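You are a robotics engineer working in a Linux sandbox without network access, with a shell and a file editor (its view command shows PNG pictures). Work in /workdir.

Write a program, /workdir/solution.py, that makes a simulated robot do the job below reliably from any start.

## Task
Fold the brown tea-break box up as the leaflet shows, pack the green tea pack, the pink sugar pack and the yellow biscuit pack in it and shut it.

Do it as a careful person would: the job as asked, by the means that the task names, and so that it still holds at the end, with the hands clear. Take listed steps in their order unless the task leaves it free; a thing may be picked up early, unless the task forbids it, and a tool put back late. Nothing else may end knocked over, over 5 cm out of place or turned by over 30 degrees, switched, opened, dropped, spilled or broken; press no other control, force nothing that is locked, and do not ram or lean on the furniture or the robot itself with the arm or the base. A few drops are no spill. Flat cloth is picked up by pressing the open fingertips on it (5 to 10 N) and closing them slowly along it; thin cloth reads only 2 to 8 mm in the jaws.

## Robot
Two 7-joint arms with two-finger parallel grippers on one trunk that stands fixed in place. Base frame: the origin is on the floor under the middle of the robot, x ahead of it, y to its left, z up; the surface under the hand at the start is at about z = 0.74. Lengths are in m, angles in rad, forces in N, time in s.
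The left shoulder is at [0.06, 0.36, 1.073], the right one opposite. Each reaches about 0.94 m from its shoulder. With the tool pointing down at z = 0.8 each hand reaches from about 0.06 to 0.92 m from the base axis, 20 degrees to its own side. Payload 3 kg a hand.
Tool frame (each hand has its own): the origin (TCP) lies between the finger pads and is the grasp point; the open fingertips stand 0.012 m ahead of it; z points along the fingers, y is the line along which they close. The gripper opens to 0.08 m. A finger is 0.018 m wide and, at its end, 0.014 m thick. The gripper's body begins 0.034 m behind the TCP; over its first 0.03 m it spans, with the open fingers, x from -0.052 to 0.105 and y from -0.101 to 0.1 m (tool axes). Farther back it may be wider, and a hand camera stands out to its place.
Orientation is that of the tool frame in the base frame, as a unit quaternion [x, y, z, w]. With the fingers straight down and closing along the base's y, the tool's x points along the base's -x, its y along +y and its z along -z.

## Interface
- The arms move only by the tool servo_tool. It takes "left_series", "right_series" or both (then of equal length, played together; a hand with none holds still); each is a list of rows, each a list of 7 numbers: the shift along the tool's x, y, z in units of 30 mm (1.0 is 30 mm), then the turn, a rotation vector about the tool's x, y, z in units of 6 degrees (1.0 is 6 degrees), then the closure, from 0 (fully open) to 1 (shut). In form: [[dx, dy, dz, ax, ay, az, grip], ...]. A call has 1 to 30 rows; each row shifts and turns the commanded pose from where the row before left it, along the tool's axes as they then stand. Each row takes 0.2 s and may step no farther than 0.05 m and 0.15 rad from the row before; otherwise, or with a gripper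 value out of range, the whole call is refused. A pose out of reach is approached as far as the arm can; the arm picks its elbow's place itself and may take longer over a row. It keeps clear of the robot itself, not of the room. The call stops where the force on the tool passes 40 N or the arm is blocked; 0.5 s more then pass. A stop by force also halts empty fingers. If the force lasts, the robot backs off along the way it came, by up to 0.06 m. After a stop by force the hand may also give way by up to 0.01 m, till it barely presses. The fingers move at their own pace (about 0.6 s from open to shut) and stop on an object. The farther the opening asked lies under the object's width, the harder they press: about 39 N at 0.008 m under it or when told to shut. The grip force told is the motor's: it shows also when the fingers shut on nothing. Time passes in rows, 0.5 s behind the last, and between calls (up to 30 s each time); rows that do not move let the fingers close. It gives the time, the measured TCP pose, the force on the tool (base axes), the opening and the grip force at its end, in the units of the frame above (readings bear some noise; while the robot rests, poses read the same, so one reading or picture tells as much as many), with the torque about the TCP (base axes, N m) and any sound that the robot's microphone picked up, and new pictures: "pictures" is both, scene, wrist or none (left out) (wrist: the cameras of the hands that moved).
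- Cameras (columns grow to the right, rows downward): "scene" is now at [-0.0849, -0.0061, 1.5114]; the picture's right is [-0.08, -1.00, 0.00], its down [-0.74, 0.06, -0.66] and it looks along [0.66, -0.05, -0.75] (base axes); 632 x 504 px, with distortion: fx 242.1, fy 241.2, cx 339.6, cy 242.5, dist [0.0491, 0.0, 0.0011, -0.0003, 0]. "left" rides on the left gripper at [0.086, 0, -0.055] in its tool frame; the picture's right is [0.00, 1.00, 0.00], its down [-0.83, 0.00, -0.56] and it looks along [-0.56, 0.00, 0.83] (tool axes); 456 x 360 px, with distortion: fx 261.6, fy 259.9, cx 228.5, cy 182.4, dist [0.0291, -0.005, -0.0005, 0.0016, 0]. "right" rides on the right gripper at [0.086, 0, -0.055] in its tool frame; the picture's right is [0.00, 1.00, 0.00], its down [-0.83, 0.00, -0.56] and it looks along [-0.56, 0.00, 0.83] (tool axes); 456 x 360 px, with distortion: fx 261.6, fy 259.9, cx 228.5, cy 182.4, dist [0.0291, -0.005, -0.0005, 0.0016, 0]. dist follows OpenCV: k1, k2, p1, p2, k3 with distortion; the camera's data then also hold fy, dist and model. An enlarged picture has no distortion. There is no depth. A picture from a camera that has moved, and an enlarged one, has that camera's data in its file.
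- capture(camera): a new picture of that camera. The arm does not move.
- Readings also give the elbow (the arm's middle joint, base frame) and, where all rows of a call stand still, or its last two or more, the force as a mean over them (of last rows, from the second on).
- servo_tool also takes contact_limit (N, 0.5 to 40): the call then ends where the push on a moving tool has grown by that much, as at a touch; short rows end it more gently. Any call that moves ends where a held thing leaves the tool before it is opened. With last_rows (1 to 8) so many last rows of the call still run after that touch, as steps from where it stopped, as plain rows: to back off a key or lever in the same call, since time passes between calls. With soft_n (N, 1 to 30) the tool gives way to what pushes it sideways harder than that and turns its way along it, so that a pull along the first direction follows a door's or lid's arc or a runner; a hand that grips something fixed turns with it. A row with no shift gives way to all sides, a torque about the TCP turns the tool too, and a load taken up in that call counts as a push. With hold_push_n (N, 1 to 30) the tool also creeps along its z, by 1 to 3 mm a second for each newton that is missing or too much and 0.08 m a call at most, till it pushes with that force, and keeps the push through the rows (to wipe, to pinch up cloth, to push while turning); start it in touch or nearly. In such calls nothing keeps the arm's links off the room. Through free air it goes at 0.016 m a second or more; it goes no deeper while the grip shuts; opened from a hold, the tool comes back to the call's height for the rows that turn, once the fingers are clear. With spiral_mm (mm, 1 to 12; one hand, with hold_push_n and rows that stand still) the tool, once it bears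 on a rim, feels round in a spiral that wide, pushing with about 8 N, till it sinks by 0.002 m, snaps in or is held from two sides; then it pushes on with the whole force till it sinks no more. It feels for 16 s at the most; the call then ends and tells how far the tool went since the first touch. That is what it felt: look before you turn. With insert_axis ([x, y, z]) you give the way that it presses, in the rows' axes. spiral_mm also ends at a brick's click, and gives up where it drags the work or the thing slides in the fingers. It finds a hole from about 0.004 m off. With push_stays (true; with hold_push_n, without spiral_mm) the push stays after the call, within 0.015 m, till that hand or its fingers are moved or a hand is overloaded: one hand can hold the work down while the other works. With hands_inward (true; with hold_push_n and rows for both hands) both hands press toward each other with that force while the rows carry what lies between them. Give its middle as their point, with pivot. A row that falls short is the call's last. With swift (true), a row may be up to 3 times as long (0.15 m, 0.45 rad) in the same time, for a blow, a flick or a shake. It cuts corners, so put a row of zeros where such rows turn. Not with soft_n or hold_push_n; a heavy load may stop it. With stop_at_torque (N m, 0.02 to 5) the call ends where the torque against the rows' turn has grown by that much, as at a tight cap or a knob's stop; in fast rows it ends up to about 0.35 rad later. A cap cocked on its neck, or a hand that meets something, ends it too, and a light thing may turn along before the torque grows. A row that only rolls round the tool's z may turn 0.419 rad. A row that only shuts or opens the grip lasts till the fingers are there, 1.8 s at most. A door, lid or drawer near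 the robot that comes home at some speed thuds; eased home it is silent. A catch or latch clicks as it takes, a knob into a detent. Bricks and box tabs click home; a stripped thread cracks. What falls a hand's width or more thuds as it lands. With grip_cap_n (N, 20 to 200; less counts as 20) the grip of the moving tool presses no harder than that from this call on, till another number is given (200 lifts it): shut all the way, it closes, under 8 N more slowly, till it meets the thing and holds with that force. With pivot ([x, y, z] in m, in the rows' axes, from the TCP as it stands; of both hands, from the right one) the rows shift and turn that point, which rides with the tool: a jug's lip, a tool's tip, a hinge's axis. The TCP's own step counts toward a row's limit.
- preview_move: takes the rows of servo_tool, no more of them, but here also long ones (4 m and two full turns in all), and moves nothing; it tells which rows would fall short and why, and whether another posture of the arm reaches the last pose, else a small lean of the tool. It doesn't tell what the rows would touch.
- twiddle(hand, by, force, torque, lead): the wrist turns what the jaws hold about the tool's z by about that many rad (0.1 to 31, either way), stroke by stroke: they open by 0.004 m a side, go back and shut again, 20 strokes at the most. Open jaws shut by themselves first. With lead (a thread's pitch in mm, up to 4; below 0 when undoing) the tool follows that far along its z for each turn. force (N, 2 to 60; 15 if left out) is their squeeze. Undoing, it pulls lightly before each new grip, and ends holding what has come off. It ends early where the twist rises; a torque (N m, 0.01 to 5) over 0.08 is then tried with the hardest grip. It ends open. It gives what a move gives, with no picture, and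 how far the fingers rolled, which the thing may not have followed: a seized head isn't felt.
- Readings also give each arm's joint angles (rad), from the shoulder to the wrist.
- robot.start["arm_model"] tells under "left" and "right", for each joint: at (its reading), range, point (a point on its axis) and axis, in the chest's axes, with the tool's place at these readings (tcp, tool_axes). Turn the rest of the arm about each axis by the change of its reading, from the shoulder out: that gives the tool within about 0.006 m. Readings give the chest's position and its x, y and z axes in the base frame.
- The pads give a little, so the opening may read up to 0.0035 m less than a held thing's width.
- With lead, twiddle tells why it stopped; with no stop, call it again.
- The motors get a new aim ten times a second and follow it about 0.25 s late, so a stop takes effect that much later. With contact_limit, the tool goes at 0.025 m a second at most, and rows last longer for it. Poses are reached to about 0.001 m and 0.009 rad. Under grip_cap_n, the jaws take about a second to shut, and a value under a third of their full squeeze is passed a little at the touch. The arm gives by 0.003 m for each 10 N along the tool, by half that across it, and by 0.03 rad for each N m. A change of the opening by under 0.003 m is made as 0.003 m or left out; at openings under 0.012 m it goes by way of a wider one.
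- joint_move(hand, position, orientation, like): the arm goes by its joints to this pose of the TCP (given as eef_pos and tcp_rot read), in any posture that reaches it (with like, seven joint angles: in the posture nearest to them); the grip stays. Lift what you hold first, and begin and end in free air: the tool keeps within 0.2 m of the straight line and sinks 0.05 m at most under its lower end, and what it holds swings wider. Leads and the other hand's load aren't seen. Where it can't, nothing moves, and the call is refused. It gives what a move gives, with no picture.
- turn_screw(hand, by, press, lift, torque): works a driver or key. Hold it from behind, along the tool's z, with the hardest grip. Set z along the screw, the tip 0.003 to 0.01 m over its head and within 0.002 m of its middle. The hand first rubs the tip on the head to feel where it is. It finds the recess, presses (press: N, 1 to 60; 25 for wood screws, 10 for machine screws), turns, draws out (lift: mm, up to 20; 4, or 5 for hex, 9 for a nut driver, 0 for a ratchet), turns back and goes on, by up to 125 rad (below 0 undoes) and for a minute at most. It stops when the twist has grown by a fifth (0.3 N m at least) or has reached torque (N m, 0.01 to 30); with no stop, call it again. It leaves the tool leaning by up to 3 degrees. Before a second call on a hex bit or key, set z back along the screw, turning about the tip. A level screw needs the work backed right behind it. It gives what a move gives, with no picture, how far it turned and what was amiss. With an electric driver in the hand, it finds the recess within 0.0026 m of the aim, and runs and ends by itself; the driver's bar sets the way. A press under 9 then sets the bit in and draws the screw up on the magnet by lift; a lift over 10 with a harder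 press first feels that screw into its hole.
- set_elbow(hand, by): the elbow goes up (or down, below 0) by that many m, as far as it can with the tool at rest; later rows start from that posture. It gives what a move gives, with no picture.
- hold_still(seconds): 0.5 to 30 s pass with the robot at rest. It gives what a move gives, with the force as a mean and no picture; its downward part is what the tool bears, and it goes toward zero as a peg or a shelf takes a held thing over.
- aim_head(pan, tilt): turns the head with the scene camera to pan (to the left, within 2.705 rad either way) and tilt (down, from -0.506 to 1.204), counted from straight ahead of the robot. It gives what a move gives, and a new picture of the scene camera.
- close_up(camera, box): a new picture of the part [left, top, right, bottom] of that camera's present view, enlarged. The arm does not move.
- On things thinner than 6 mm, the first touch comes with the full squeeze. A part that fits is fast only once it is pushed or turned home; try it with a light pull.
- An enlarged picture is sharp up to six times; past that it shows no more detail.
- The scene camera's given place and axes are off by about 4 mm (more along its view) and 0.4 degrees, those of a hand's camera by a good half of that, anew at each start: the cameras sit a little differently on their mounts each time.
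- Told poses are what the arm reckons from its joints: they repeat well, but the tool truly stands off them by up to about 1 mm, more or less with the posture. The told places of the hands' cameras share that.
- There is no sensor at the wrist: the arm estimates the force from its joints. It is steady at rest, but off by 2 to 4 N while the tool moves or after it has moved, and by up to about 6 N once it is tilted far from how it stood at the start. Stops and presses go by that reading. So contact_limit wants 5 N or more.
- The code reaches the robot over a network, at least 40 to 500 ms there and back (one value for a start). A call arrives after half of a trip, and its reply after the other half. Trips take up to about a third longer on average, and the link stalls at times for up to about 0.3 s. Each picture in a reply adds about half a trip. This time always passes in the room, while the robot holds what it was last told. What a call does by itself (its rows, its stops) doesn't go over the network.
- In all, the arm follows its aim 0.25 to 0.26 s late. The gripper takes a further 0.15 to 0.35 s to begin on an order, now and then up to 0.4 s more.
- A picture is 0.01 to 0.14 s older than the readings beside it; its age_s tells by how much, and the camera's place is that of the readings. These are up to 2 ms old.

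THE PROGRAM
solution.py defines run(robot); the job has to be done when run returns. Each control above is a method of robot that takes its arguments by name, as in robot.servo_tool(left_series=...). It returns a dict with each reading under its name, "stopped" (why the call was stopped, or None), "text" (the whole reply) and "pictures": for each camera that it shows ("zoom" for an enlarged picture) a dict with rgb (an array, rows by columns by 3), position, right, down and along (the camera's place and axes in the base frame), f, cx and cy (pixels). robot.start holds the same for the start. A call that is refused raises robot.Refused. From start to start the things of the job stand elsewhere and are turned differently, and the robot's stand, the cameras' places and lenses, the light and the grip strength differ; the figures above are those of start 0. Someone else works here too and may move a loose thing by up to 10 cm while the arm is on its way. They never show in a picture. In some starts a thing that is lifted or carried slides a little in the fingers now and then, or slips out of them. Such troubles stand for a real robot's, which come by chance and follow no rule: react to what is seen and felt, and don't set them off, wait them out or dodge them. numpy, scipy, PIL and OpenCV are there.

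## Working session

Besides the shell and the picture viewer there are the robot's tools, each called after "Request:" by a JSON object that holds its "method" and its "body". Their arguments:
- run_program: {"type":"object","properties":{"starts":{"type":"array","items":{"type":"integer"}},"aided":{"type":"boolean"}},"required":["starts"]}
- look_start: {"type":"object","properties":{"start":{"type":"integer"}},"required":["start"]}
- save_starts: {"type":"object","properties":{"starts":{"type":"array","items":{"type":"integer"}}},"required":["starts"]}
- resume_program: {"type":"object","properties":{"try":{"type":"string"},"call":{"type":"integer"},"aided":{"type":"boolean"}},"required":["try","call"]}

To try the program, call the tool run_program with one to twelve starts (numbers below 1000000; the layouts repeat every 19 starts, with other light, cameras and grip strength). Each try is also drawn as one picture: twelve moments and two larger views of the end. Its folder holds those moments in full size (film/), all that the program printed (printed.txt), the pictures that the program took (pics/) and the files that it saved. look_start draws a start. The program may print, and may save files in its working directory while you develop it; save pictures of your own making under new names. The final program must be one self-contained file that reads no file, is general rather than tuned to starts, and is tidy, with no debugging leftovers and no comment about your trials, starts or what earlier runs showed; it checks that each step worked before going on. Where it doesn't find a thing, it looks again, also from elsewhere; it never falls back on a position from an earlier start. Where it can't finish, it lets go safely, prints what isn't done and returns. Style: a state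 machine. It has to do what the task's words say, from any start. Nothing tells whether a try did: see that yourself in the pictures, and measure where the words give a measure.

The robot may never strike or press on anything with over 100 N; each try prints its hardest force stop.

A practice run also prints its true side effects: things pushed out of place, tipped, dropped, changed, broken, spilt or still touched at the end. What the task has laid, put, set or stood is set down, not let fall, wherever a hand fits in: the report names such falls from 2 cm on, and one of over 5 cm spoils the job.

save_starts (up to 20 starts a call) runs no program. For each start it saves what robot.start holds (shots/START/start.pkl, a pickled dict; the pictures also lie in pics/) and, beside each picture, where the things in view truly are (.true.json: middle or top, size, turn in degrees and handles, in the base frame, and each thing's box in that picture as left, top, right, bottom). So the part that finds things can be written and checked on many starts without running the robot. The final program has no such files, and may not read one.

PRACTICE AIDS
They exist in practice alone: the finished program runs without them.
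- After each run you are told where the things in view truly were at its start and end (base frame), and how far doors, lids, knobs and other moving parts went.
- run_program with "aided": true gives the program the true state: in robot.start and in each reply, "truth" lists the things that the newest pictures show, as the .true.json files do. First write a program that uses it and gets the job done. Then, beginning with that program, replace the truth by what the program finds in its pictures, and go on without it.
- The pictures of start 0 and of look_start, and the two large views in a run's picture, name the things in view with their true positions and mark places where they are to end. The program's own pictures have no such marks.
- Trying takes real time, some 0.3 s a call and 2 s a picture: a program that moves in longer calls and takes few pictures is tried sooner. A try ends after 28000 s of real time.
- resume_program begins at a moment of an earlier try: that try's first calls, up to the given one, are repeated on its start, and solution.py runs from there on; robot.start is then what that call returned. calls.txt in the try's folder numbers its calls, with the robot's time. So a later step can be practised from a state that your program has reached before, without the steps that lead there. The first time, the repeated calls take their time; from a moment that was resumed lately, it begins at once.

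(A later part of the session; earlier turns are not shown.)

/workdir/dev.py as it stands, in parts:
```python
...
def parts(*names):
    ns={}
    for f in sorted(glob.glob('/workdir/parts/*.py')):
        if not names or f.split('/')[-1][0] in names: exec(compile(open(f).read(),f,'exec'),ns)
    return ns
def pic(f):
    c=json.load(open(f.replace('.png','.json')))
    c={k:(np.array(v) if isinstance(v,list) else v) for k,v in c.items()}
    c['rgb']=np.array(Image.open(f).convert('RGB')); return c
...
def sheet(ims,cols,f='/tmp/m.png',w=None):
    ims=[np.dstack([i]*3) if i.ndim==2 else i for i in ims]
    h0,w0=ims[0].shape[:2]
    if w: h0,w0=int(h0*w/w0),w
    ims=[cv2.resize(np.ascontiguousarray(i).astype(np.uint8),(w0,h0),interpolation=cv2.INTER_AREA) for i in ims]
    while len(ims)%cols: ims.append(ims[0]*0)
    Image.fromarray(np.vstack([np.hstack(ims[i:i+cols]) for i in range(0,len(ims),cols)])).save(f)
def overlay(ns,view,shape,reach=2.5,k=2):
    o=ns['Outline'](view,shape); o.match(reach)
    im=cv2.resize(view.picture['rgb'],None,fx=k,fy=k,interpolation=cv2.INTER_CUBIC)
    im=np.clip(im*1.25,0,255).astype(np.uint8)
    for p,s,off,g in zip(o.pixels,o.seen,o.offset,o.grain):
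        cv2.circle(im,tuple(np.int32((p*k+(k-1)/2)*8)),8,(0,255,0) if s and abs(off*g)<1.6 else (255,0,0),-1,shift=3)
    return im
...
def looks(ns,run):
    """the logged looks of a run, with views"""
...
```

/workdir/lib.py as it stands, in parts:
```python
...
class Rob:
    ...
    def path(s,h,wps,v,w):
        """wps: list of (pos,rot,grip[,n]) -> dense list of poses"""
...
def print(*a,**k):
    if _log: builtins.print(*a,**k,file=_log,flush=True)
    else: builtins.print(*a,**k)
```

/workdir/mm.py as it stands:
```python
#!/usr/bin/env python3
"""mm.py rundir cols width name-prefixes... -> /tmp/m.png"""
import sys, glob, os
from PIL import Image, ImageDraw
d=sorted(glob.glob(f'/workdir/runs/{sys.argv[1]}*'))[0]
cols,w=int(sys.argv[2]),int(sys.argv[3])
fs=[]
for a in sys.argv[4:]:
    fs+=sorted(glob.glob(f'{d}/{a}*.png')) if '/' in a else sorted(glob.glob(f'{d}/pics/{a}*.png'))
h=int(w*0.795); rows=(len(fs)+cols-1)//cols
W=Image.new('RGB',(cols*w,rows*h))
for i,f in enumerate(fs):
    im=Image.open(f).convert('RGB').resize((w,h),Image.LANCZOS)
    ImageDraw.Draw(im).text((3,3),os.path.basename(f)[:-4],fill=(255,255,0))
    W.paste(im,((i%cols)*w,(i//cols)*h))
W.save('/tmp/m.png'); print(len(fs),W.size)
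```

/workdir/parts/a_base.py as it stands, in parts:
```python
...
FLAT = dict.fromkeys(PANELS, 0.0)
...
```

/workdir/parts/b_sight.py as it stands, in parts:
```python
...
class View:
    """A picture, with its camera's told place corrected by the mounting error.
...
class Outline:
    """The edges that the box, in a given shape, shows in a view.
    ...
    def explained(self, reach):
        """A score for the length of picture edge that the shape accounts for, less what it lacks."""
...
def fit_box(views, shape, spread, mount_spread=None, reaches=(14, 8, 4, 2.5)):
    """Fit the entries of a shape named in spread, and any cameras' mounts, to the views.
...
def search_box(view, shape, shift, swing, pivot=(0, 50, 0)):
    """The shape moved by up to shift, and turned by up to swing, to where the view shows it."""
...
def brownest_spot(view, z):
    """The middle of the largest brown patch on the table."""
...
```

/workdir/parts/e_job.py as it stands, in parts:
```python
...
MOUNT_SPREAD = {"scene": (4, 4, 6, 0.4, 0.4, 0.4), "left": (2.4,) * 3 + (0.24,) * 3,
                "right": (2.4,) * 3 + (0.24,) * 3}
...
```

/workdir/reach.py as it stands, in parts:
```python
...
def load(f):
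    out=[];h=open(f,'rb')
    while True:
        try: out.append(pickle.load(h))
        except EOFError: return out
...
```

```bash
cd /workdir && ls runs/103_start140/pics | grep png | tr '\n' ' ' | cut -c1-2500; echo; sed -n 125,200p runs/103_start140/calls.txt | cut -c1-110
```

```text
000_left.png 000_right.png 000_scene.png 004_zoom.png 005_zoom.png 008_left.png 009_right.png 012_left.png 013_right.png 018_zoom.png 019_zoom.png 022_right.png 027_right.png 037_zoom.png 040_left.png 045_left.png 055_zoom.png 059_zoom.png 060_left.png 061_right.png 110_zoom.png 111_zoom.png 115_zoom.png 116_right.png 129_zoom.png 130_zoom.png 132_zoom.png 133_left.png 134_right.png 167_zoom.png 168_zoom.png 170_zoom.png 171_left.png 180_zoom.png 181_left.png 194_zoom.png 195_left.png 196_right.png 203_zoom.png 205_zoom.png 206_right.png 215_zoom.png 216_right.png 228_zoom.png 229_left.png 230_right.png 239_zoom.png 241_zoom.png 242_right.png 251_zoom.png 252_right.png 265_zoom.png 266_left.png 267_right.png 270_zoom.png 271_left.png 272_right.png 302_zoom.png 304_zoom.png 305_left.png 314_zoom.png 315_left.png 316_right.png 344_zoom.png 345_zoom.png 347_right.png 352_right.png 355_zoom.png 356_right.png 358_right.png 365_zoom.png 366_zoom.png 368_right.png 373_right.png 376_zoom.png 377_right.png 379_right.png 386_zoom.png 387_zoom.png 389_left.png 393_left.png 397_zoom.png 398_left.png 400_left.png 407_zoom.png 408_zoom.png 410_zoom.png 411_right.png 421_zoom.png 422_left.png 423_right.png 437_zoom.png 438_left.png 439_right.png 445_zoom.png 447_zoom.png 448_left.png 457_zoom.png 458_left.png 459_right.png 470_zoom.png 472_zoom.png 473_left.png 482_zoom.png 483_left.png 484_right.png 500_zoom.png 501_left.png 502_right.png 510_zoom.png 511_left.png 512_right.png 518_zoom.png 520_zoom.png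 521_left.png 545_zoom.png 546_left.png 547_right.png 552_zoom.png 553_left.png 554_right.png 

125 209.8 s servo_tool
126 210.7 s servo_tool
127 223.3 s hold_still
128 227.3 s servo_tool
129 228.1 s servo_tool
130 231.0 s servo_tool
131 232.4 s servo_tool
132 234.8 s joint_move
133 236.0 s servo_tool
134 237.1 s servo_tool
135 238.3 s servo_tool
136 240.5 s joint_move
137 240.6 s close_up
138 242.1 s close_up
139 245.9 s servo_tool
140 246.1 s close_up
141 246.3 s capture
142 247.9 s servo_tool
143 251.1 s servo_tool
144 251.9 s servo_tool
145 253.4 s servo_tool
146 256.2 s servo_tool
147 257.4 s servo_tool
148 259.2 s servo_tool
149 259.3 s close_up
150 259.5 s capture
151 261.6 s servo_tool
152 262.7 s servo_tool
153 266.4 s servo_tool
154 272.0 s hold_still
155 274.0 s servo_tool
156 275.9 s servo_tool
157 280.3 s servo_tool
158 285.9 s hold_still
159 288.0 s servo_tool
160 289.7 s servo_tool
161 289.8 s close_up
162 290.0 s capture
163 290.2 s capture
164 292.7 s servo_tool
165 295.5 s servo_tool
166 296.9 s servo_tool
167 299.2 s joint_move
168 302.6 s joint_move
169 302.8 s close_up
170 306.6 s servo_tool
171 306.7 s close_up
172 306.9 s capture
173 308.6 s servo_tool
174 311.3 s servo_tool
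175 312.1 s servo_tool
176 313.6 s servo_tool
177 315.7 s servo_tool
178 316.8 s servo_tool
179 318.7 s servo_tool
180 318.8 s close_up
181 319.0 s capture
182 321.8 s servo_tool
183 323.1 s servo_tool
184 326.7 s servo_tool
185 332.4 s hold_still
186 335.1 s servo_tool
187 337.1 s servo_tool
188 341.7 s servo_tool
189 347.4 s hold_still
190 349.5 s servo_tool
191 351.1 s servo_tool
192 351.2 s close_up
193 351.5 s capture
194 351.7 s capture
195 355.9 s servo_tool
196 356.7 s servo_tool
197 360.1 s joint_move
198 361.3 s servo_tool
199 364.1 s servo_tool
200 365.7 s servo_tool
```

```bash
cd /workdir && ./mm.py 103_start140 3 560 129 133 134 167 168 170 180 181 194 195 196
```

```text
11 (1680, 1780)
```

View /tmp/m.png

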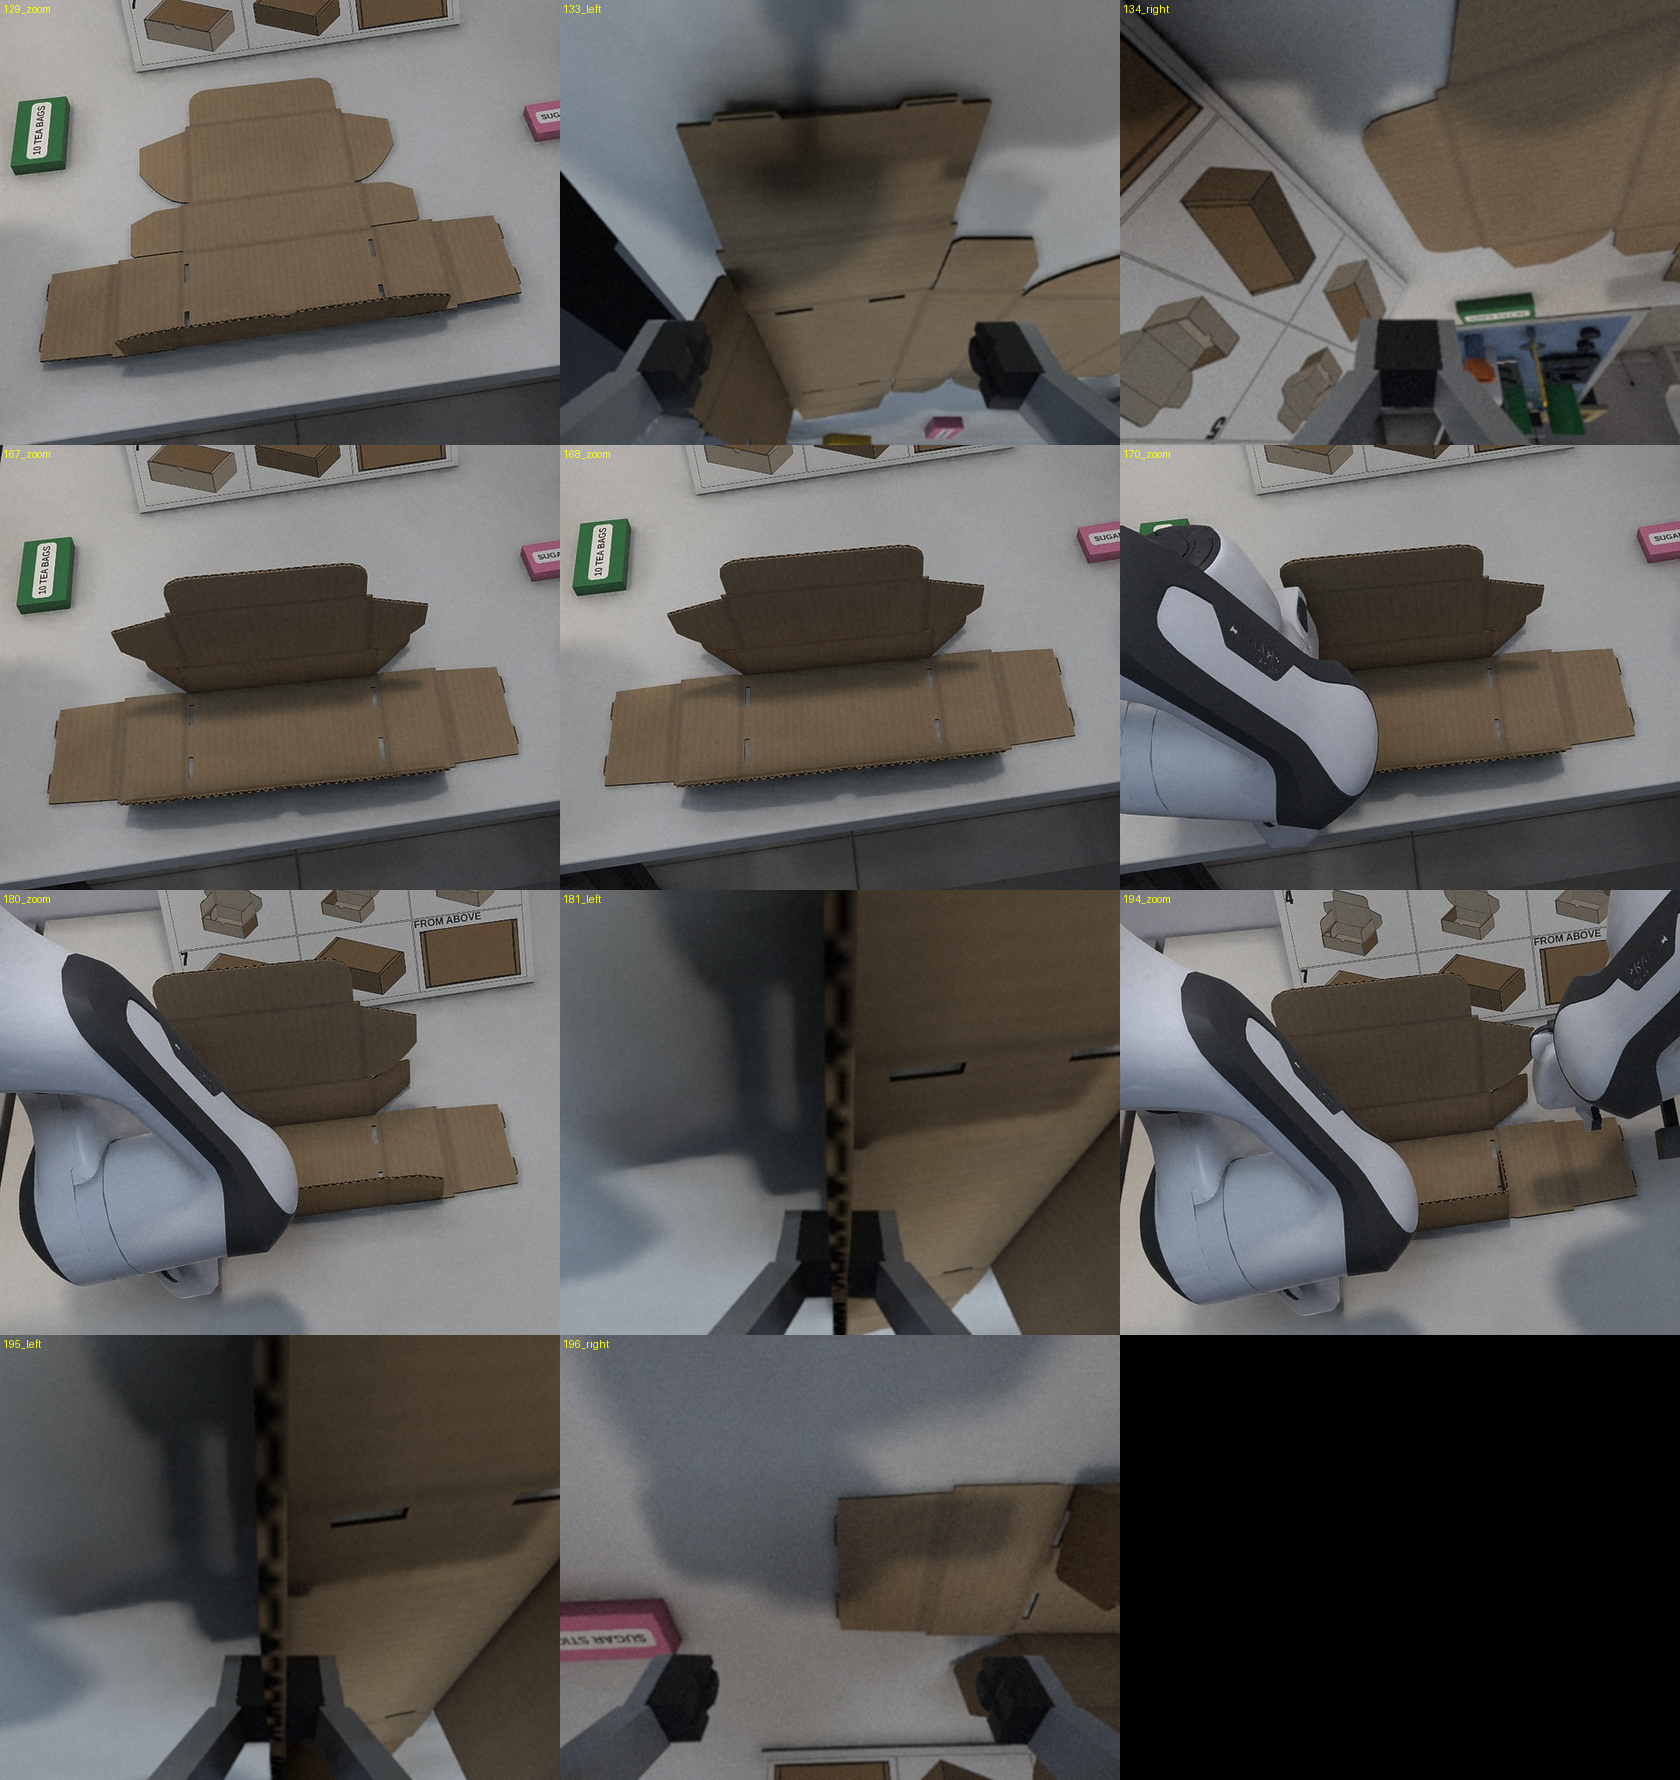

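```bash
cd /workdir && cat dev.py; cat devtail.py; cat parts/c_arms.py
```

```text
"""helpers for offline work"""
import sys, json, glob, pickle, numpy as np, cv2
from PIL import Image
np.set_printoptions(precision=1, suppress=True, linewidth=200)
def parts(*names):
    ns={}
    for f in sorted(glob.glob('/workdir/parts/*.py')):
        if not names or f.split('/')[-1][0] in names: exec(compile(open(f).read(),f,'exec'),ns)
    return ns
def pic(f):
    c=json.load(open(f.replace('.png','.json')))
    c={k:(np.array(v) if isinstance(v,list) else v) for k,v in c.items()}
    c['rgb']=np.array(Image.open(f).convert('RGB')); return c
def shot(i): return pickle.load(open(f'/workdir/shots/{i}/start.pkl','rb'))
def shot_truth(i):
    T=json.load(open(f'/workdir/shots/{i}/pics/000_scene.true.json'))['things']; return T
def true_pose(T):
    b=[t for t in T if t['name'].endswith('tea-break box')]
    if not b: return None
    b=b[0]; yaw=b['yaw']
    return b['centre'][0]*1000,b['centre'][1]*1000,yaw
def sheet(ims,cols,f='/tmp/m.png',w=None):
    ims=[np.dstack([i]*3) if i.ndim==2 else i for i in ims]
    h0,w0=ims[0].shape[:2]
    if w: h0,w0=int(h0*w/w0),w
    ims=[cv2.resize(np.ascontiguousarray(i).astype(np.uint8),(w0,h0),interpolation=cv2.INTER_AREA) for i in ims]
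    while len(ims)%cols: ims.append(ims[0]*0)
    Image.fromarray(np.vstack([np.hstack(ims[i:i+cols]) for i in range(0,len(ims),cols)])).save(f)
def overlay(ns,view,shape,reach=2.5,k=2):
    o=ns['Outline'](view,shape); o.match(reach)
    im=cv2.resize(view.picture['rgb'],None,fx=k,fy=k,interpolation=cv2.INTER_CUBIC)
    im=np.clip(im*1.25,0,255).astype(np.uint8)
    for p,s,off,g in zip(o.pixels,o.seen,o.offset,o.grain):
        cv2.circle(im,tuple(np.int32((p*k+(k-1)/2)*8)),8,(0,255,0) if s and abs(off*g)<1.6 else (255,0,0),-1,shift=3)
    return im
PIV={'lid wing':(92,177),'inner wall':(173.1,0),'outer wall':(103.3,0),'wall top':(166.3,0),'back ear':(100,90.5),'front ear':(100,-90.5)}
def fine_pose(T):
    """x,y,yaw of the flat blank from all hinge pivots"""
    x,y,yaw=true_pose(T); A=[(0,0)];Bp=[(x,y)]
    for t in T:
        n=t['name'][20:]
        for k,p in PIV.items():
            if n.endswith(k) and 'pivot' in t and 'ear' not in k and 'wing' not in k: A.append((p[0]*(1 if n[0]=='r' else -1),p[1])); Bp.append(np.array(t['pivot'][:2])*1000)
    A=np.array(A,float);Bp=np.array(Bp); a=A-A.mean(0); b=Bp-Bp.mean(0)
    th=np.arctan2((a[:,0]*b[:,1]-a[:,1]*b[:,0]).sum(),(a*b).sum()); R=np.array([[np.cos(th),-np.sin(th)],[np.sin(th),np.cos(th)]])
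    return (*(Bp.mean(0)-R@A.mean(0)),np.degrees(th))
def load_views(ns,d,mounts):
    fs=[f for f in sorted(glob.glob(f'/workdir/runs/{d}/pics/*.png')) if '/000' not in f]
    return [ns['View']({'zoom':'scene'}.get(k:=f.split('_')[-1][:-4],k),pic(f),mounts) for f in fs]

def looks(ns,run):
    """the logged looks of a run, with views"""
    d=sorted(glob.glob(f'/workdir/runs/{run}*'))[0]; out=pickle.load(open(d+'/looks.pkl','rb'))
    fs=[f for f in sorted(glob.glob(d+'/pics/*.png')) if '/000' not in f]
    calls=[int(l.split()[0].strip('.:')) for l in open(d+'/calls.txt') if ('close_up' in l or 'capture' in l)]
    calls=calls[-len(fs):]; by=dict(zip(calls,fs))
    for L in out:
        L['files']=[by[n] for n,c in L['pics']]
        L['views']=lambda L=L:[ns['View'](c,pic(f),{k:v.copy() for k,v in L['mounts'].items()},b) for (n,c),f,b in zip(L['pics'],L['files'],L['balls'])]
    return out
# ---------------------------------------------------------------- development only
import pickle, glob, time, traceback, sys, os
np.set_printoptions(precision=1, suppress=True, linewidth=200)
CFG=dict(STOP=None,RETRY=0,VERBOSE=0,FROM=[],AT=None)
exec(open('/workdir/cfg.py').read(),CFG)
_log=open('log.txt','w')
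def log(*a): print(*a,file=_log,flush=True)
NAMES={'front wall':'front','back wall':'back','lid':'lid','tuck flap':'tuck'}
for _s in ('left','right'):
    NAMES.update({f'{_s} outer wall':f'{_s} outer',f'{_s} inner wall':f'{_s} inner',f'{_s} wall top':f'{_s} top',f'{_s} lid wing':f'{_s} wing',f'{_s} back ear':f'{_s} back ear',f'{_s} front ear':f'{_s} front ear'})
def short(n): return ''.join({'left':'l','right':'r','front':'F','back':'B','ear':'e','outer':'O','inner':'I','top':'T','lid':'L','base':'b','wing':'w','tuck':'K'}[w] for w in n.split())
def true_shape(T):
    out={}; ts={t['name'][20:]:t for t in T if 'tea-break' in t['name']}
    for k,t in ts.items():
        if k in NAMES: out[NAMES[k]]=t['now']
    if '' in ts:
        b=ts['']; out.update(x=b['centre'][0]*1000,y=b['centre'][1]*1000,yaw=b['yaw'],tilt=b['tilt'],base=b['tilt'])
        if 'back' in out: out['back']-=b['tilt']
        ey=vec(-sin(b['yaw']),cos(b['yaw']),0)
        for wall,sg in (('back',1),('front',-1)):
            for sd in ('left','right'):
                k=f'{sd} {wall} ear'
                if wall not in out and k in ts:
                    ax=np.array(ts[k]['axis'])*(1 if k[0]=='l' else -1)*sg; out[wall]=heading(ax@ey*sg,ax[2])-(b['tilt'] if wall=='front' else 0)
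    for t in T:
        if t['name'].endswith(' pack'): out[t['name'].split()[0]]=(t['centre'][0]*1000,t['centre'][1]*1000,t['centre'][2]*1000,t['yaw'],t.get('tilt',0))
    return out
class Spy:
    def __init__(s,robot,n0=0): s.r=robot; s.start=robot.start; s.Refused=robot.Refused; s.n=n0; s.truth={}; s.pics=[]; s.t=robot.start['t']; s.job=None; s.ey=0; s.fmax=0
    def __getattr__(s,name):
        def f(**k):
            r=getattr(s.r,name)(**k); s.n+=1; s.t=r.get('t',s.t)
            if name in('servo_tool','joint_move','set_elbow','hold_still'):
                pickle.dump((s.n,name,k,{a:r[a] for a in r if a.split('_')[-1] in('joint angles','pos','rot','elbow','stopped','t')}),_trace); _trace.flush()
            if r.get('pictures'):
                T=true_shape(r.get('truth',[])); s.truth.update(T); s.pics.append((s.n,k.get('camera'),T))
            if name=='preview_move' and 'fall short' in r['text']: log('   preview:',r['text'].replace('\n',' ').replace(' hand would fall short','')[:170])
            if name=='joint_move' and CFG['VERBOSE']: log(f'   [{s.n}] elbow',k['hand'],fm(r[k['hand']+'_elbow'],2),f"t={r['t']:.1f}")
            if r.get('heard'): log(f'   [{s.n}] heard',r['heard'])
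            if r.get('stopped') and not k.get('contact_limit'): log(f'   [{s.n}] stopped',r['stopped'][:110])
            if 'right_elbow' in r:
                s.ey=min(s.ey,r['right_elbow'][1]); s.fmax=max(s.fmax,*(np.linalg.norm(r[h+'_wrist_force']) for h in HAND.values()))
                if name=='servo_tool' and s.job and s.job.shape:
                    B=s.job.box; line=f'   [{s.n}] L{sys._getframe(2).f_lineno if 0 else where()}'
                    for h in HAND.values():
                        if h+'_series' in k:
                            R=Rotation.from_quat(r[h+'_tcp_rot']).as_matrix(); tip=B.local(np.array(r[h+'_eef_pos'])*1000+R[:,2]*12)
                            line+=f" {h[0]}({tip[0]:.1f},{tip[1]:.1f},{tip[2]:.1f}) F{fm(B.axes.T@r[h+'_wrist_force'])} g{r[h+'_finger_gap']*1000:.1f} j{r[h+'_joint angles'][3]:.1f},{r[h+'_joint angles'][4]:.1f},{r[h+'_joint angles'][5]:.1f},{r[h+'_joint angles'][6]:.1f} e{r[h+'_elbow'][1]:.2f}"
                    print(line,file=_moves,flush=True)
            return r
        return f
_moves=open('moves.txt','w'); _trace=open('trace.pkl','wb')
def where():
    return '>'.join(f'{f.name}:{f.lineno}' for f in traceback.extract_stack() if hasattr(Job,f.name) and f.name not in('step','<lambda>') and f.filename==__file__ and f.lineno<TAIL)
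TAIL=where.__code__.co_firstlineno-60
def fm(v,k=0): return '('+','.join(f'{x:.{k}f}' for x in v)+')'
class P(pickle.Pickler):
    def persistent_id(s,o):
        if isinstance(o,Spy): return 'robot'
        if isinstance(o,type) and globals().get(o.__name__) is o and o.__module__==Job.__module__: return o.__name__
class U(pickle.Unpickler):
    def persistent_load(s,p): return s.spy if p=='robot' else globals()[p]
_fit=Job.fit; LOOKS=[]
def fit(self,views,shape,unsure):
    spy=self.arms.robot; f=_fit(self,views,shape,unsure); pics=spy.pics[-len(views):]; T={}
    for p in pics: T.update(p[2])
    LOOKS.append(dict(where=where(),pics=[p[:2] for p in pics],balls=[v.balls for v in views],prior=dict(shape),unsure=unsure,fit=dict(f.shape),truth=T,mounts={k:v.copy() for k,v in self.eyes.mounts.items()}))
    pickle.dump(LOOKS,open('looks.pkl','wb'))
    fo,so=sum(f.support.values()); S=f.shape
    e=f"err{fm((S['x']-T['x'],S['y']-T['y'],wrap(S['yaw']-T['yaw'])),1)}" if 'x' in T else ''
    log(f"  [{spy.n}] look {fo:.0f}/{so:.0f} d{f.doubt['x']:.1f},{f.doubt['y']:.1f},{f.doubt['yaw']:.1f} {fm((S['x'],S['y'],S['yaw']))} {e}",
        *[f"{short(k)}={S[k]:.0f}"+(f"/{T[k]:.0f}" if k in T else '') for k in FLAT if (abs(S[k])>2.5 or abs(T.get(k,0))>2.5) and not (k.split()[0] in [HAND[s] for s in self.locked] and k[-4:]!='wing')],
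        *[f"{n[0]}{fm(self.box.local(T[n][:3]))}/{wrap(T[n][3]-S['yaw']-90,0,180):.0f}/{T[n][4]}" for n in PACKS if n in T and len(self.locked)==2 and abs(self.box.local(T[n][:3])[0])<150])
    return f
Job.fit=fit
_slip=Job.slip
def slip(self):
    s=_slip(self); log('   slip',self.load.name,fm(s,1)); return s
Job.slip=slip
def film(job,after,cams=None):
    go=Arms.move
    def move(self,paths,*a,**k):
        try: go(self,paths,*a,**k)
        finally:
            spy=self.robot
            if any(a in where() for a in after):
                for c in cams or [HAND[s] for s in paths]:
                    if c=='scene': job.box_views()
                    else: spy.capture(camera=c)
                T=spy.truth; log('   film',where(),*[f'{short(k)}={T[k]:.0f}' for k in FLAT if abs(T.get(k,0))>1.5],fm([T.get(k,0) for k in('x','y','yaw')],1))
    Arms.move=move
def run(robot):
    spy=Spy(robot); state=State.SURVEY; setbacks=Counter()
    if robot.start['t']>0:
        def t_of(f): return pickle.load(open(f,'rb'))
        fns=[f for r_ in CFG['FROM'] for f in glob.glob(f"/workdir/runs/{r_}/state_*.pkl") if abs(t_of(f)-robot.start['t'])<0.02]
        fn=CFG.get('STATE') or max(fns,key=os.path.getmtime)
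        u=U(open(fn,'rb')); u.spy=spy; t=u.load()
        spy.n,state,job=u.load(); job.arms.reading=robot.start; log('resumed',fn)
        if CFG['AT']: state=State[CFG['AT']]
    else: job=Job(spy)
    spy.job=job; t0=time.time()
    if 'hook' in CFG: CFG['hook'](globals(),job)
    if 'lab' in CFG:
        for s in HAND: job.arms.aim[s]=job.arms.pose(s)
        exec(CFG['lab'],dict(globals(),job=job,self=job,arms=job.arms,spy=spy)); return
    while state is not State.DONE:
        log(f'[{spy.n}] t={spy.t:.0f} {state.name} (elbow {spy.ey:.2f}, Fmax {spy.fmax:.0f})'); spy.ey=spy.fmax=0
        with open(f'state_{spy.n:04d}_{state.name}.pkl','wb') as f: p=P(f); p.dump(spy.t); p.dump((spy.n,state,job))
        if state.name==CFG['STOP']: break
        try:
            before=state; state=job.step(state)
            if before is State.SURVEY:
                T=spy.truth; S=job.shape; log('  far',job.far_limit,'z',S['z'],*job.eyes.mounts.values(),*[f"{n[0]}{fm(p.origin[:2])}"+(fm(p.origin[:2]-T[n][:2]) if n in T else '') for n,p in job.packs.items()])
        except (Trouble,robot.Refused) as e:
            tb=[f for f in traceback.extract_tb(e.__traceback__) if f.lineno<TAIL and hasattr(Job,f.name)]
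            log(f'  [{spy.n}] TROUBLE',type(e).__name__,str(e)[:150],'@',*[f'{f.name}:{f.lineno}' for f in tb]); setbacks[state]+=1
            if job.shape:
                job.box_views(HAND); T=spy.truth; log('    truth',*[f'{short(k)}={T[k]:.0f}' for k in FLAT if abs(T.get(k,0))>2.5],fm([T.get(k,0) for k in('x','y','yaw','tilt')]))
            if setbacks[state]>CFG['RETRY']+2*isinstance(e,(Moved,Slipped)): break
            for _ in range(3):
                try: job.let_go(); break
                except (Trouble,robot.Refused) as e2: log('   let_go failed',str(e2)[:100],[f'{f.name}:{f.lineno}' for f in traceback.extract_tb(e2.__traceback__) if hasattr(Job,f.name)])
    log(f'[{spy.n}] t={spy.t:.0f} END {state.name} real {time.time()-t0:.0f} (elbow {spy.ey:.2f}, Fmax {spy.fmax:.0f})')


# ------------------------------------------------------------------------------------ moving

DOWN = tool_axes(-EZ, -EX)
ROW_TIME, MOST_ROWS = 0.2, 30
SHOULDER = {side: vec(60, -side * 360) for side in HAND}


def swing_and_roll(side, rot):
    """Tool axes as a lean from upright (a rotation vector) and the camera's turn outward."""
    axis = np.cross(-EZ, rot[:, 2])
    swing = axis / (np.linalg.norm(axis) + 1e-12) * heading(-rot[2, 2], np.linalg.norm(axis))
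    camera = Rotation.from_rotvec(-swing, degrees=True).apply(rot[:, 0])
    return np.append(swing, wrap(heading(-camera[0], -side * camera[1]), middle=60))


def upright(side, pose):
    return pose._replace(rot=turn(EZ, side * swing_and_roll(side, pose.rot)[3]) @ DOWN, rows=1)


def between(side, start, goal, share):
    """A pose part of the way to a goal; the wrist rolls the way that stays within its range."""
    a, b = swing_and_roll(side, start.rot), swing_and_roll(side, goal.rot)
    *swing, roll = a + (b - a) * share
    rot = Rotation.from_rotvec(swing, degrees=True).as_matrix() @ turn(EZ, side * roll) @ DOWN
    return Pose(start.pos + (goal.pos - start.pos) * share, rot, goal.gap)


def fill_in(side, start, waypoints, speed, spin):
    """One pose for each row of a move along the waypoints."""
    poses = []
    for goal in waypoints:
        rots = [between(side, start, goal, share).rot for share in np.linspace(0, 1, 5)]
        angle = 4 * np.degrees(max(np.linalg.norm(turn_between(a, b)) for a, b in zip(rots, rots[1:])))
        seconds = max(np.linalg.norm(goal.pos - start.pos) / speed, angle / spin)
        count = max(goal.rows, int(np.ceil(seconds / ROW_TIME - 1e-6)))
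        poses += [between(side, start, goal, (i + 1) / count) for i in range(count)]
        start = goal
    return poses


def rows_along(start, poses):
    rows = []
    for pose in poses:
        shift = start.rot.T @ (pose.pos - start.pos) / 30
        rotation = np.degrees(turn_between(start.rot, pose.rot)) / 6
        rows.append([*map(float, shift), *map(float, rotation), float(np.clip(1 - pose.gap / 80, 0, 1))])
        start = pose
    return rows


class Stopped(Trouble):
    """A move ended early."""


class Arms:
    """Both arms, with the poses they were last told to hold."""

    def __init__(self, robot):
        self.robot, self.reading, self.sounds = robot, robot.start, []
        self.aim = {side: self.pose(side) for side in HAND}

    def call(self, control, **arguments):
        reply = getattr(self.robot, control)(**arguments)
        if "left_eef_pos" in reply:
            self.reading = reply
        if reply.get("heard"):
            self.sounds.append(str(reply["heard"]))
        return reply

    def heard(self, sound):
        return any(sound in heard for heard in self.sounds)

    def read(self, side, name):
        return np.array(self.reading[f"{HAND[side]}_{name}"], float)

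    def gap(self, side):
        return float(self.read(side, "finger_gap")) * 1000

    def force(self, side):
        return self.read(side, "wrist_force")

    def pose(self, side):
        rot = Rotation.from_quat(self.read(side, "tcp_rot")).as_matrix()
        return Pose(self.read(side, "eef_pos") * 1000, rot, self.gap(side))

    def lag(self, side):
        """How far the hand is from its aim: a distance and an angle."""
        pose, aim = self.pose(side), self.aim[side]
        return (np.linalg.norm(pose.pos - aim.pos),
                np.degrees(np.linalg.norm(turn_between(pose.rot, aim.rot))))

    def shortfall(self, side):
        """The lag less the arm's give under the force that it bears."""
        return self.lag(side) - vec(0.4 * np.linalg.norm(self.force(side)), 0)

    def balls(self, side):
        """Spheres (middle and radius) that cover an arm."""
        pose, roll = self.pose(side), self.read(side, "joint angles")[6]
        wrist, cuff, palm, left, right, camera = pose.world(vec(
            (88 * np.cos(roll), -side * 88 * np.sin(roll), -207), (0, 0, -207), (0, 0, -100),
            (0, -75, -65), (0, 75, -65), (90, 0, -62)))
        elbow = self.read(side, "elbow") * 1000
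        chains = [(vec(*SHOULDER[side], 1073), elbow, 90), (elbow, wrist, 90), (wrist, cuff, 65), (cuff, palm, 55),
                  (left, right, 40), (palm, camera, 25)]
        chains += [(pose.pos + pose.rot[:, 1] * finger * (pose.gap / 2 + 7), end, 18)
                   for finger, end in ((-1, left), (1, right))]
        return np.vstack([np.linspace((*a, radius), (*b, radius), 5) for a, b, radius in chains])

    def in_posture(self, side, joints):
        return np.abs(self.read(side, "joint angles") - joints).max() < 0.1

    def take_posture(self, side, pose, joints):
        """Go by the joints, through free air, to a pose, in the posture nearest to the given one."""
        stopped = self.call("joint_move", hand=HAND[side], position=list(pose.pos / 1000), like=list(joints),
                            orientation=list(Rotation.from_matrix(pose.rot).as_quat()))["stopped"]
        self.aim[side] = pose._replace(gap=self.aim[side].gap)
        if stopped:
            self.take_pose_as_aim(side)
            raise Stopped(stopped)

    def take_pose_as_aim(self, side):
        self.aim[side] = self.pose(side)._replace(gap=self.aim[side].gap)

    def wait(self, seconds):
        self.call("hold_still", seconds=seconds)

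    def queues(self, paths, speed, spin):
        queues = {side: fill_in(side, self.aim[side], path, speed, spin) for side, path in paths.items()}
        length = max(map(len, queues.values()), default=0)
        return {side: queue + queue[-1:] * (length - len(queue)) for side, queue in queues.items()}

    def series(self, queues):
        return {f"{HAND[side]}_series": rows_along(self.aim[side], queue) for side, queue in queues.items()}

    def move(self, paths, speed=220, spin=40, loose=False, **options):
        """Lead one hand or both along their waypoints (mm/s, degrees/s).

        loose: what lies between the fingers is meant to slide out of them.
        """
        queues = self.queues(paths, speed, spin)
        while left := max(map(len, queues.values()), default=0):
            count = -(-left // -(-left // MOST_ROWS))
            batch = {side: queue[:count] for side, queue in queues.items()}
            stopped = self.call("servo_tool", **self.series(batch), **options)["stopped"]
            self.aim.update({side: poses[-1] for side, poses in batch.items()})
            distance, angle = np.max([self.shortfall(side) for side in batch], axis=0)
            if stopped or distance > 13 or angle > 7:
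                for side, poses in batch.items():
                    self.take_pose_as_aim(side)
                    count = 1 + np.argmin([np.linalg.norm(pose.pos - self.aim[side].pos) for pose in poses])
                if not (loose and "left the tool" in (stopped or "")):
                    raise Stopped(stopped or f"an arm fell short by {distance:.0f} mm, {angle:.0f} degrees")
            queues = {side: queue[count:] for side, queue in queues.items()}

    def go(self, side, *waypoints, **options):
        self.move({side: waypoints}, **options)

    def arrive(self, paths, **options):
        """A move that ends in free air, made good where an arm did not follow exactly."""
        self.move(paths, **options)
        for side, path in paths.items():
            if np.any(self.lag(side) > vec(2.0, 1.2)):
                self.wait(0.5)
            if np.any(self.lag(side) > vec(2.0, 1.2)):
                self.take_pose_as_aim(side)
                self.go(side, path[-1], speed=50)

    def feel(self, side, pose, force, speed=25):
        """Go slowly toward a pose; tell whether something was touched on the way."""
        try:
            self.go(side, pose, speed=speed, contact_limit=force)
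        except Stopped:
            return True
        return False

    def can_follow(self, stages):
        """Whether the arms reach a list of {side: pose} in turn and keep clear of each other."""
        rows, poses = {side: [] for side in stages[0]}, dict(self.aim)
        for stage in stages:
            halves = 2 if any(abs(swing_and_roll(side, pose.rot) - swing_and_roll(side, poses[side].rot))[3] > 120
                              for side, pose in stage.items()) else 1
            for side in rows:
                goal = stage.get(side, poses[side])
                rows[side] += [between(side, poses[side], goal, (i + 1) / halves) for i in range(halves)]
                poses[side] = goal
        return "fall short" not in self.call("preview_move", **self.series(rows))["text"]


class Eyes:
    """The three cameras, with what is known of how they sit on their mounts."""

    def __init__(self, arms):
        self.arms = arms
        self.mounts = {camera: np.zeros(6) for camera in ("scene", *HAND.values())}
        self.wide = self.view("scene", arms.reading["pictures"]["scene"])

    def view(self, camera, picture):
        balls = np.vstack([self.arms.balls(side) for side in HAND if HAND[side] != camera])
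        return View(camera, picture, self.mounts, balls)

    def close_up(self, points):
        """An enlarged view, by the scene camera, of the part of the room that holds the points."""
        pixels = self.wide.project(np.array(points))[0]
        size = vec(self.wide.width, self.wide.height) - 1
        half = size * min((np.ptp(pixels, axis=0) / size).max(), 1) / 2
        middle = np.clip((pixels.min(axis=0) + pixels.max(axis=0)) / 2, half, size - half)
        box = [int(v) for v in (*(middle - half), *(middle + half))]
        return self.view("scene", self.arms.call("close_up", camera="scene", box=box)["pictures"]["zoom"])

    def around(self, centre, radius):
        return self.close_up([centre + radius * vec(cos(a), sin(a), 0) for a in range(0, 360, 45)])

    def whole_table(self):
        return self.close_up([(x, y, TABLE_HEIGHT) for x in (230, 950) for y in (-600, 480)])

    def from_hand(self, side):
        camera = HAND[side]
        return self.view(camera, self.arms.call("capture", camera=camera)["pictures"][camera])
```

```bash
cd /workdir && ls runs/103_start140; cat runs/103_start140/pics/194_zoom.json; sed -n 100,132p runs/103_start140/calls.txt | tr '\n' ';'
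```

```text
calls.txt
film
film.png
pics
printed.txt
solution.py
{"position": [-0.0888, -0.0128, 1.5075], "right": [-0.1661, -0.9861, -0.0001], "down": [-0.7688, 0.1295, -0.6262], "along": [0.6175, -0.1039, -0.7796], "f": 1030.8, "cx": 487.1, "cy": 283.2, "age_s": 0.082}100 154.3 s servo_tool;101 155.2 s servo_tool;102 157.8 s servo_tool;103 160.2 s servo_tool;104 162.4 s joint_move;105 162.5 s close_up;106 163.4 s close_up;107 168.0 s servo_tool;108 168.1 s close_up;109 168.4 s capture;110 168.6 s capture;111 170.2 s servo_tool;112 171.2 s servo_tool;113 173.0 s servo_tool;114 175.7 s servo_tool;115 176.9 s servo_tool;116 179.6 s servo_tool;117 185.1 s servo_tool;118 190.5 s servo_tool;119 195.9 s servo_tool;120 201.2 s servo_tool;121 205.8 s servo_tool;122 206.9 s servo_tool;123 207.9 s servo_tool;124 208.9 s servo_tool;125 209.8 s servo_tool;126 210.7 s servo_tool;127 223.3 s hold_still;128 227.3 s servo_tool;129 228.1 s servo_tool;130 231.0 s servo_tool;131 232.4 s servo_tool;132 234.8 s joint_move;
```

```bash
cd /workdir && cat > x/ear140.py <<'E'
import sys; sys.path.insert(0,'/workdir')
from dev import *
ns=parts(); globals().update(ns)
d='/workdir/runs/103_start140/pics/'
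mounts={c:np.zeros(6) for c in('scene','left','right')}
NOB=np.array([[0,0,-5000,1.]])
def V(n,balls=NOB):
    f=glob.glob(d+f'{n:03d}_*.png')[0]; k=f.split('_')[-1][:-4]
    return View({'zoom':'scene'}.get(k,k),pic(f),mounts,balls)
table=V(4); x,y=brownest_spot(table,740)
shape=search_box(table,dict(FLAT,x=x-50,y=y,z=740,yaw=-90),70,180); shape=fit_box([table],shape,dict(x=20,y=20,yaw=8)).shape
fit=fit_box([V(n) for n in(5,8,9,12,13,18)],shape,dict(x=20,y=20,yaw=3),MOUNT_SPREAD,reaches=(20,14,8,4,2.5,2.5))
print(mounts,sum(fit.support.values()))
pickle.dump(mounts,open('/tmp/m140.pkl','wb'))
v=V(194)
S=dict(FLAT,x=530,y=50,z=740,yaw=-90,front=80,back=87,**{'right front ear':89,'right back ear':89})
ims=[overlay(ns,v,S,5)]
for a in range(-70,101,10): print(a,[round(Outline(w,{**S,'right back ear':a}).explained(5),1) for w in (v,V(196))])
f=fit_box([v,V(195),V(196)],S,dict(x=8,y=8,yaw=3,back=5,lid=1,front=5,**{'right front ear':5,'right back ear':5}))
print({k:round(x,1) for k,x in f.shape.items() if x},f.support['right back ear'])
S=f.shape
for a in range(-70,101,10): print(a,[round(Outline(w,{**S,'right back ear':a}).explained(5),1) for w in (v,V(196))])
ims.append(overlay(ns,v,{**S,'right back ear':-40},5))
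sheet(ims,2,w=900)
E
python3 x/ear140.py
```

```text
{'scene': array([-1.1,  1.3, -0.1,  0.3, -0.3, -0.4]), 'left': array([ 0.4,  1.3,  4.4, -0.2,  0. ,  0. ]), 'right': array([-1.6,  0.2,  6.1, -0.1, -0.1, -0.1])} [4448. 4516.]
-70 [np.float64(-201.8), np.float64(-12.9)]
-60 [np.float64(-202.8), np.float64(-12.9)]
-50 [np.float64(-203.0), np.float64(-12.9)]
-40 [np.float64(-201.2), np.float64(-12.9)]
-30 [np.float64(-193.3), np.float64(-12.9)]
-20 [np.float64(-198.0), np.float64(-12.9)]
-10 [np.float64(-195.9), np.float64(-12.9)]
0 [np.float64(-196.5), np.float64(-12.9)]
10 [np.float64(-196.0), np.float64(-12.9)]
20 [np.float64(-191.6), np.float64(-12.9)]
30 [np.float64(-185.0), np.float64(-12.9)]
40 [np.float64(-185.6), np.float64(-12.9)]
50 [np.float64(-189.3), np.float64(-12.9)]
60 [np.float64(-191.7), np.float64(-12.9)]
70 [np.float64(-195.3), np.float64(-12.9)]
80 [np.float64(-198.0), np.float64(-12.9)]
90 [np.float64(-201.5), np.float64(-12.9)]
100 [np.float64(-212.2), np.float64(-12.9)]
{'front': np.float64(82.9), 'back': np.float64(87.5), 'lid': np.float64(0.0), 'right back ear': np.float64(90.2), 'right front ear': np.float64(93.6), 'x': np.float64(522.8), 'y': np.float64(51.2), 'z': 740, 'yaw': np.float64(-91.9)} [ 24. 132.]
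-70 [np.float64(-165.4), np.float64(-8.9)]
-60 [np.float64(-166.4), np.float64(-8.9)]
-50 [np.float64(-164.0), np.float64(-8.9)]
-40 [np.float64(-158.7), np.float64(-8.9)]
-30 [np.float64(-164.8), np.float64(-8.9)]
-20 [np.float64(-162.7), np.float64(-8.9)]
-10 [np.float64(-162.4), np.float64(-8.9)]
0 [np.float64(-158.7), np.float64(-8.9)]
10 [np.float64(-155.0), np.float64(-8.9)]
20 [np.float64(-154.8), np.float64(-8.9)]
30 [np.float64(-153.9), np.float64(-8.9)]
40 [np.float64(-154.5), np.float64(-8.9)]
50 [np.float64(-160.0), np.float64(-8.9)]
60 [np.float64(-158.3), np.float64(-8.9)]
70 [np.float64(-158.2), np.float64(-8.9)]
80 [np.float64(-159.2), np.float64(-8.9)]
90 [np.float64(-162.6), np.float64(-8.0)]
100 [np.float64(-172.6), np.float64(-8.9)]
```

View /tmp/m.png

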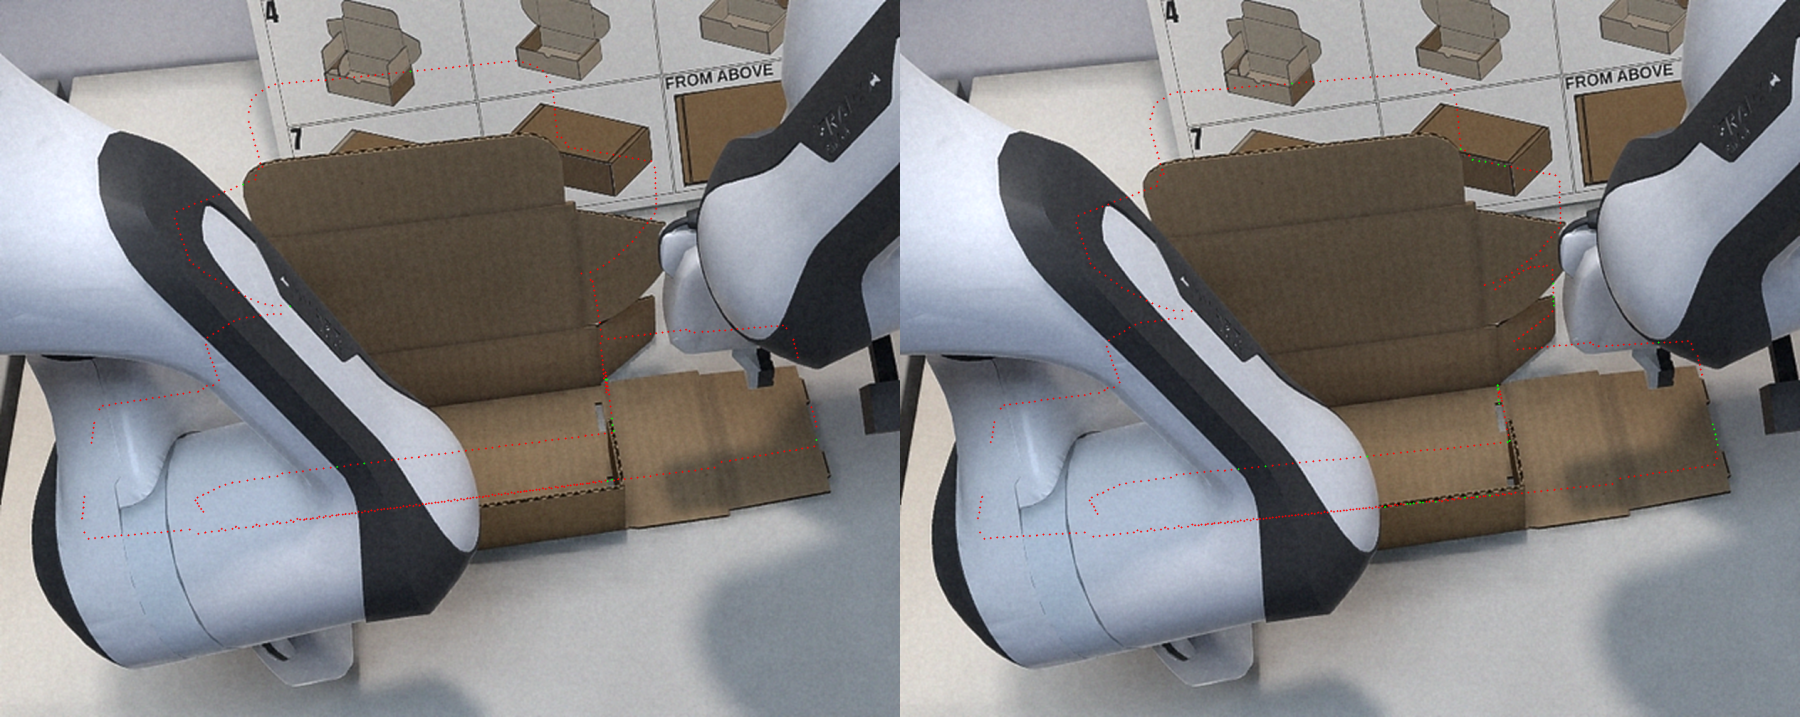

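```bash
cd /workdir && cat > x/ear140.py <<'E'
import sys; sys.path.insert(0,'/workdir')
from dev import *
ns=parts(); globals().update(ns)
d='/workdir/runs/103_start140/pics/'
mounts=pickle.load(open('/tmp/m140.pkl','rb'))
L=[l for l in looks(ns,'105_start140') if 'ears' in l['where'] and len(l['pics'])==3][0]
print(L['where'],{k:round(x,1) for k,x in L['prior'].items() if x})
def V(n,balls):
    f=glob.glob(d+f'{n:03d}_*.png')[0]; k=f.split('_')[-1][:-4]
    return View({'zoom':'scene'}.get(k,k),pic(f),mounts,balls)
vs=[V(n,b) for n,b in zip((194,195,196),L['balls'])]; v=vs[0]
S=dict(L['prior'],**{'left back ear':0,'right wing':0,'lid':0})
ims=[overlay(ns,v,S,5)]
print([(a,round(sum(Outline(w,{**S,'right back ear':a}).explained(5) for w in vs))) for a in range(-70,101,10)])
f=fit_box(vs,S,dict(x=8,y=8,yaw=3,back=5,lid=1,front=5,**{'right front ear':5,'right back ear':5}))
print({k:round(x,1) for k,x in f.shape.items() if x},f.support['right back ear'],sum(f.support.values()))
S=f.shape
print([(a,round(sum(Outline(w,{**S,'right back ear':a}).explained(5) for w in vs))) for a in range(-70,101,10)])
ims.append(overlay(ns,v,{**S,'right back ear':-40},5))
sheet(ims,2,w=900)
E
python3 x/ear140.py
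```

```text
ears:1731>look:1136 {'front': np.float64(80.0), 'back': 87, 'lid': np.float64(-1.9), 'tuck': np.float64(1.7), 'left outer': np.float64(-0.1), 'left top': np.float64(-0.5), 'left inner': np.float64(1.2), 'left back ear': np.float64(-40.3), 'left front ear': np.float64(-0.2), 'left wing': np.float64(-1.1), 'right outer': np.float64(-0.7), 'right top': np.float64(-0.7), 'right inner': np.float64(1.9), 'right back ear': 89, 'right front ear': 89, 'right wing': np.float64(-0.4), 'x': np.float64(489.8), 'y': np.float64(47.8), 'z': 740.0, 'yaw': np.float64(-89.9)}
[(-70, 153), (-60, 158), (-50, 166), (-40, 160), (-30, 148), (-20, 147), (-10, 136), (0, 132), (10, 131), (20, 131), (30, 131), (40, 132), (50, 138), (60, 140), (70, 148), (80, 150), (90, 151), (100, 148)]
{'front': np.float64(78.5), 'back': np.float64(92.7), 'lid': np.float64(-0.3), 'tuck': np.float64(1.7), 'left outer': np.float64(-0.1), 'left top': np.float64(-0.5), 'left inner': np.float64(1.2), 'left front ear': np.float64(-0.2), 'left wing': np.float64(-1.1), 'right outer': np.float64(-0.7), 'right top': np.float64(-0.7), 'right inner': np.float64(1.9), 'right back ear': np.float64(93.0), 'right front ear': np.float64(90.5), 'x': np.float64(489.8), 'y': np.float64(50.2), 'z': 740.0, 'yaw': np.float64(-89.4)} [32. 96.] [1284. 1680.]
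[(-70, 252), (-60, 253), (-50, 259), (-40, 263), (-30, 250), (-20, 244), (-10, 234), (0, 227), (10, 229), (20, 228), (30, 228), (40, 232), (50, 238), (60, 243), (70, 249), (80, 246), (90, 253), (100, 243)]
```

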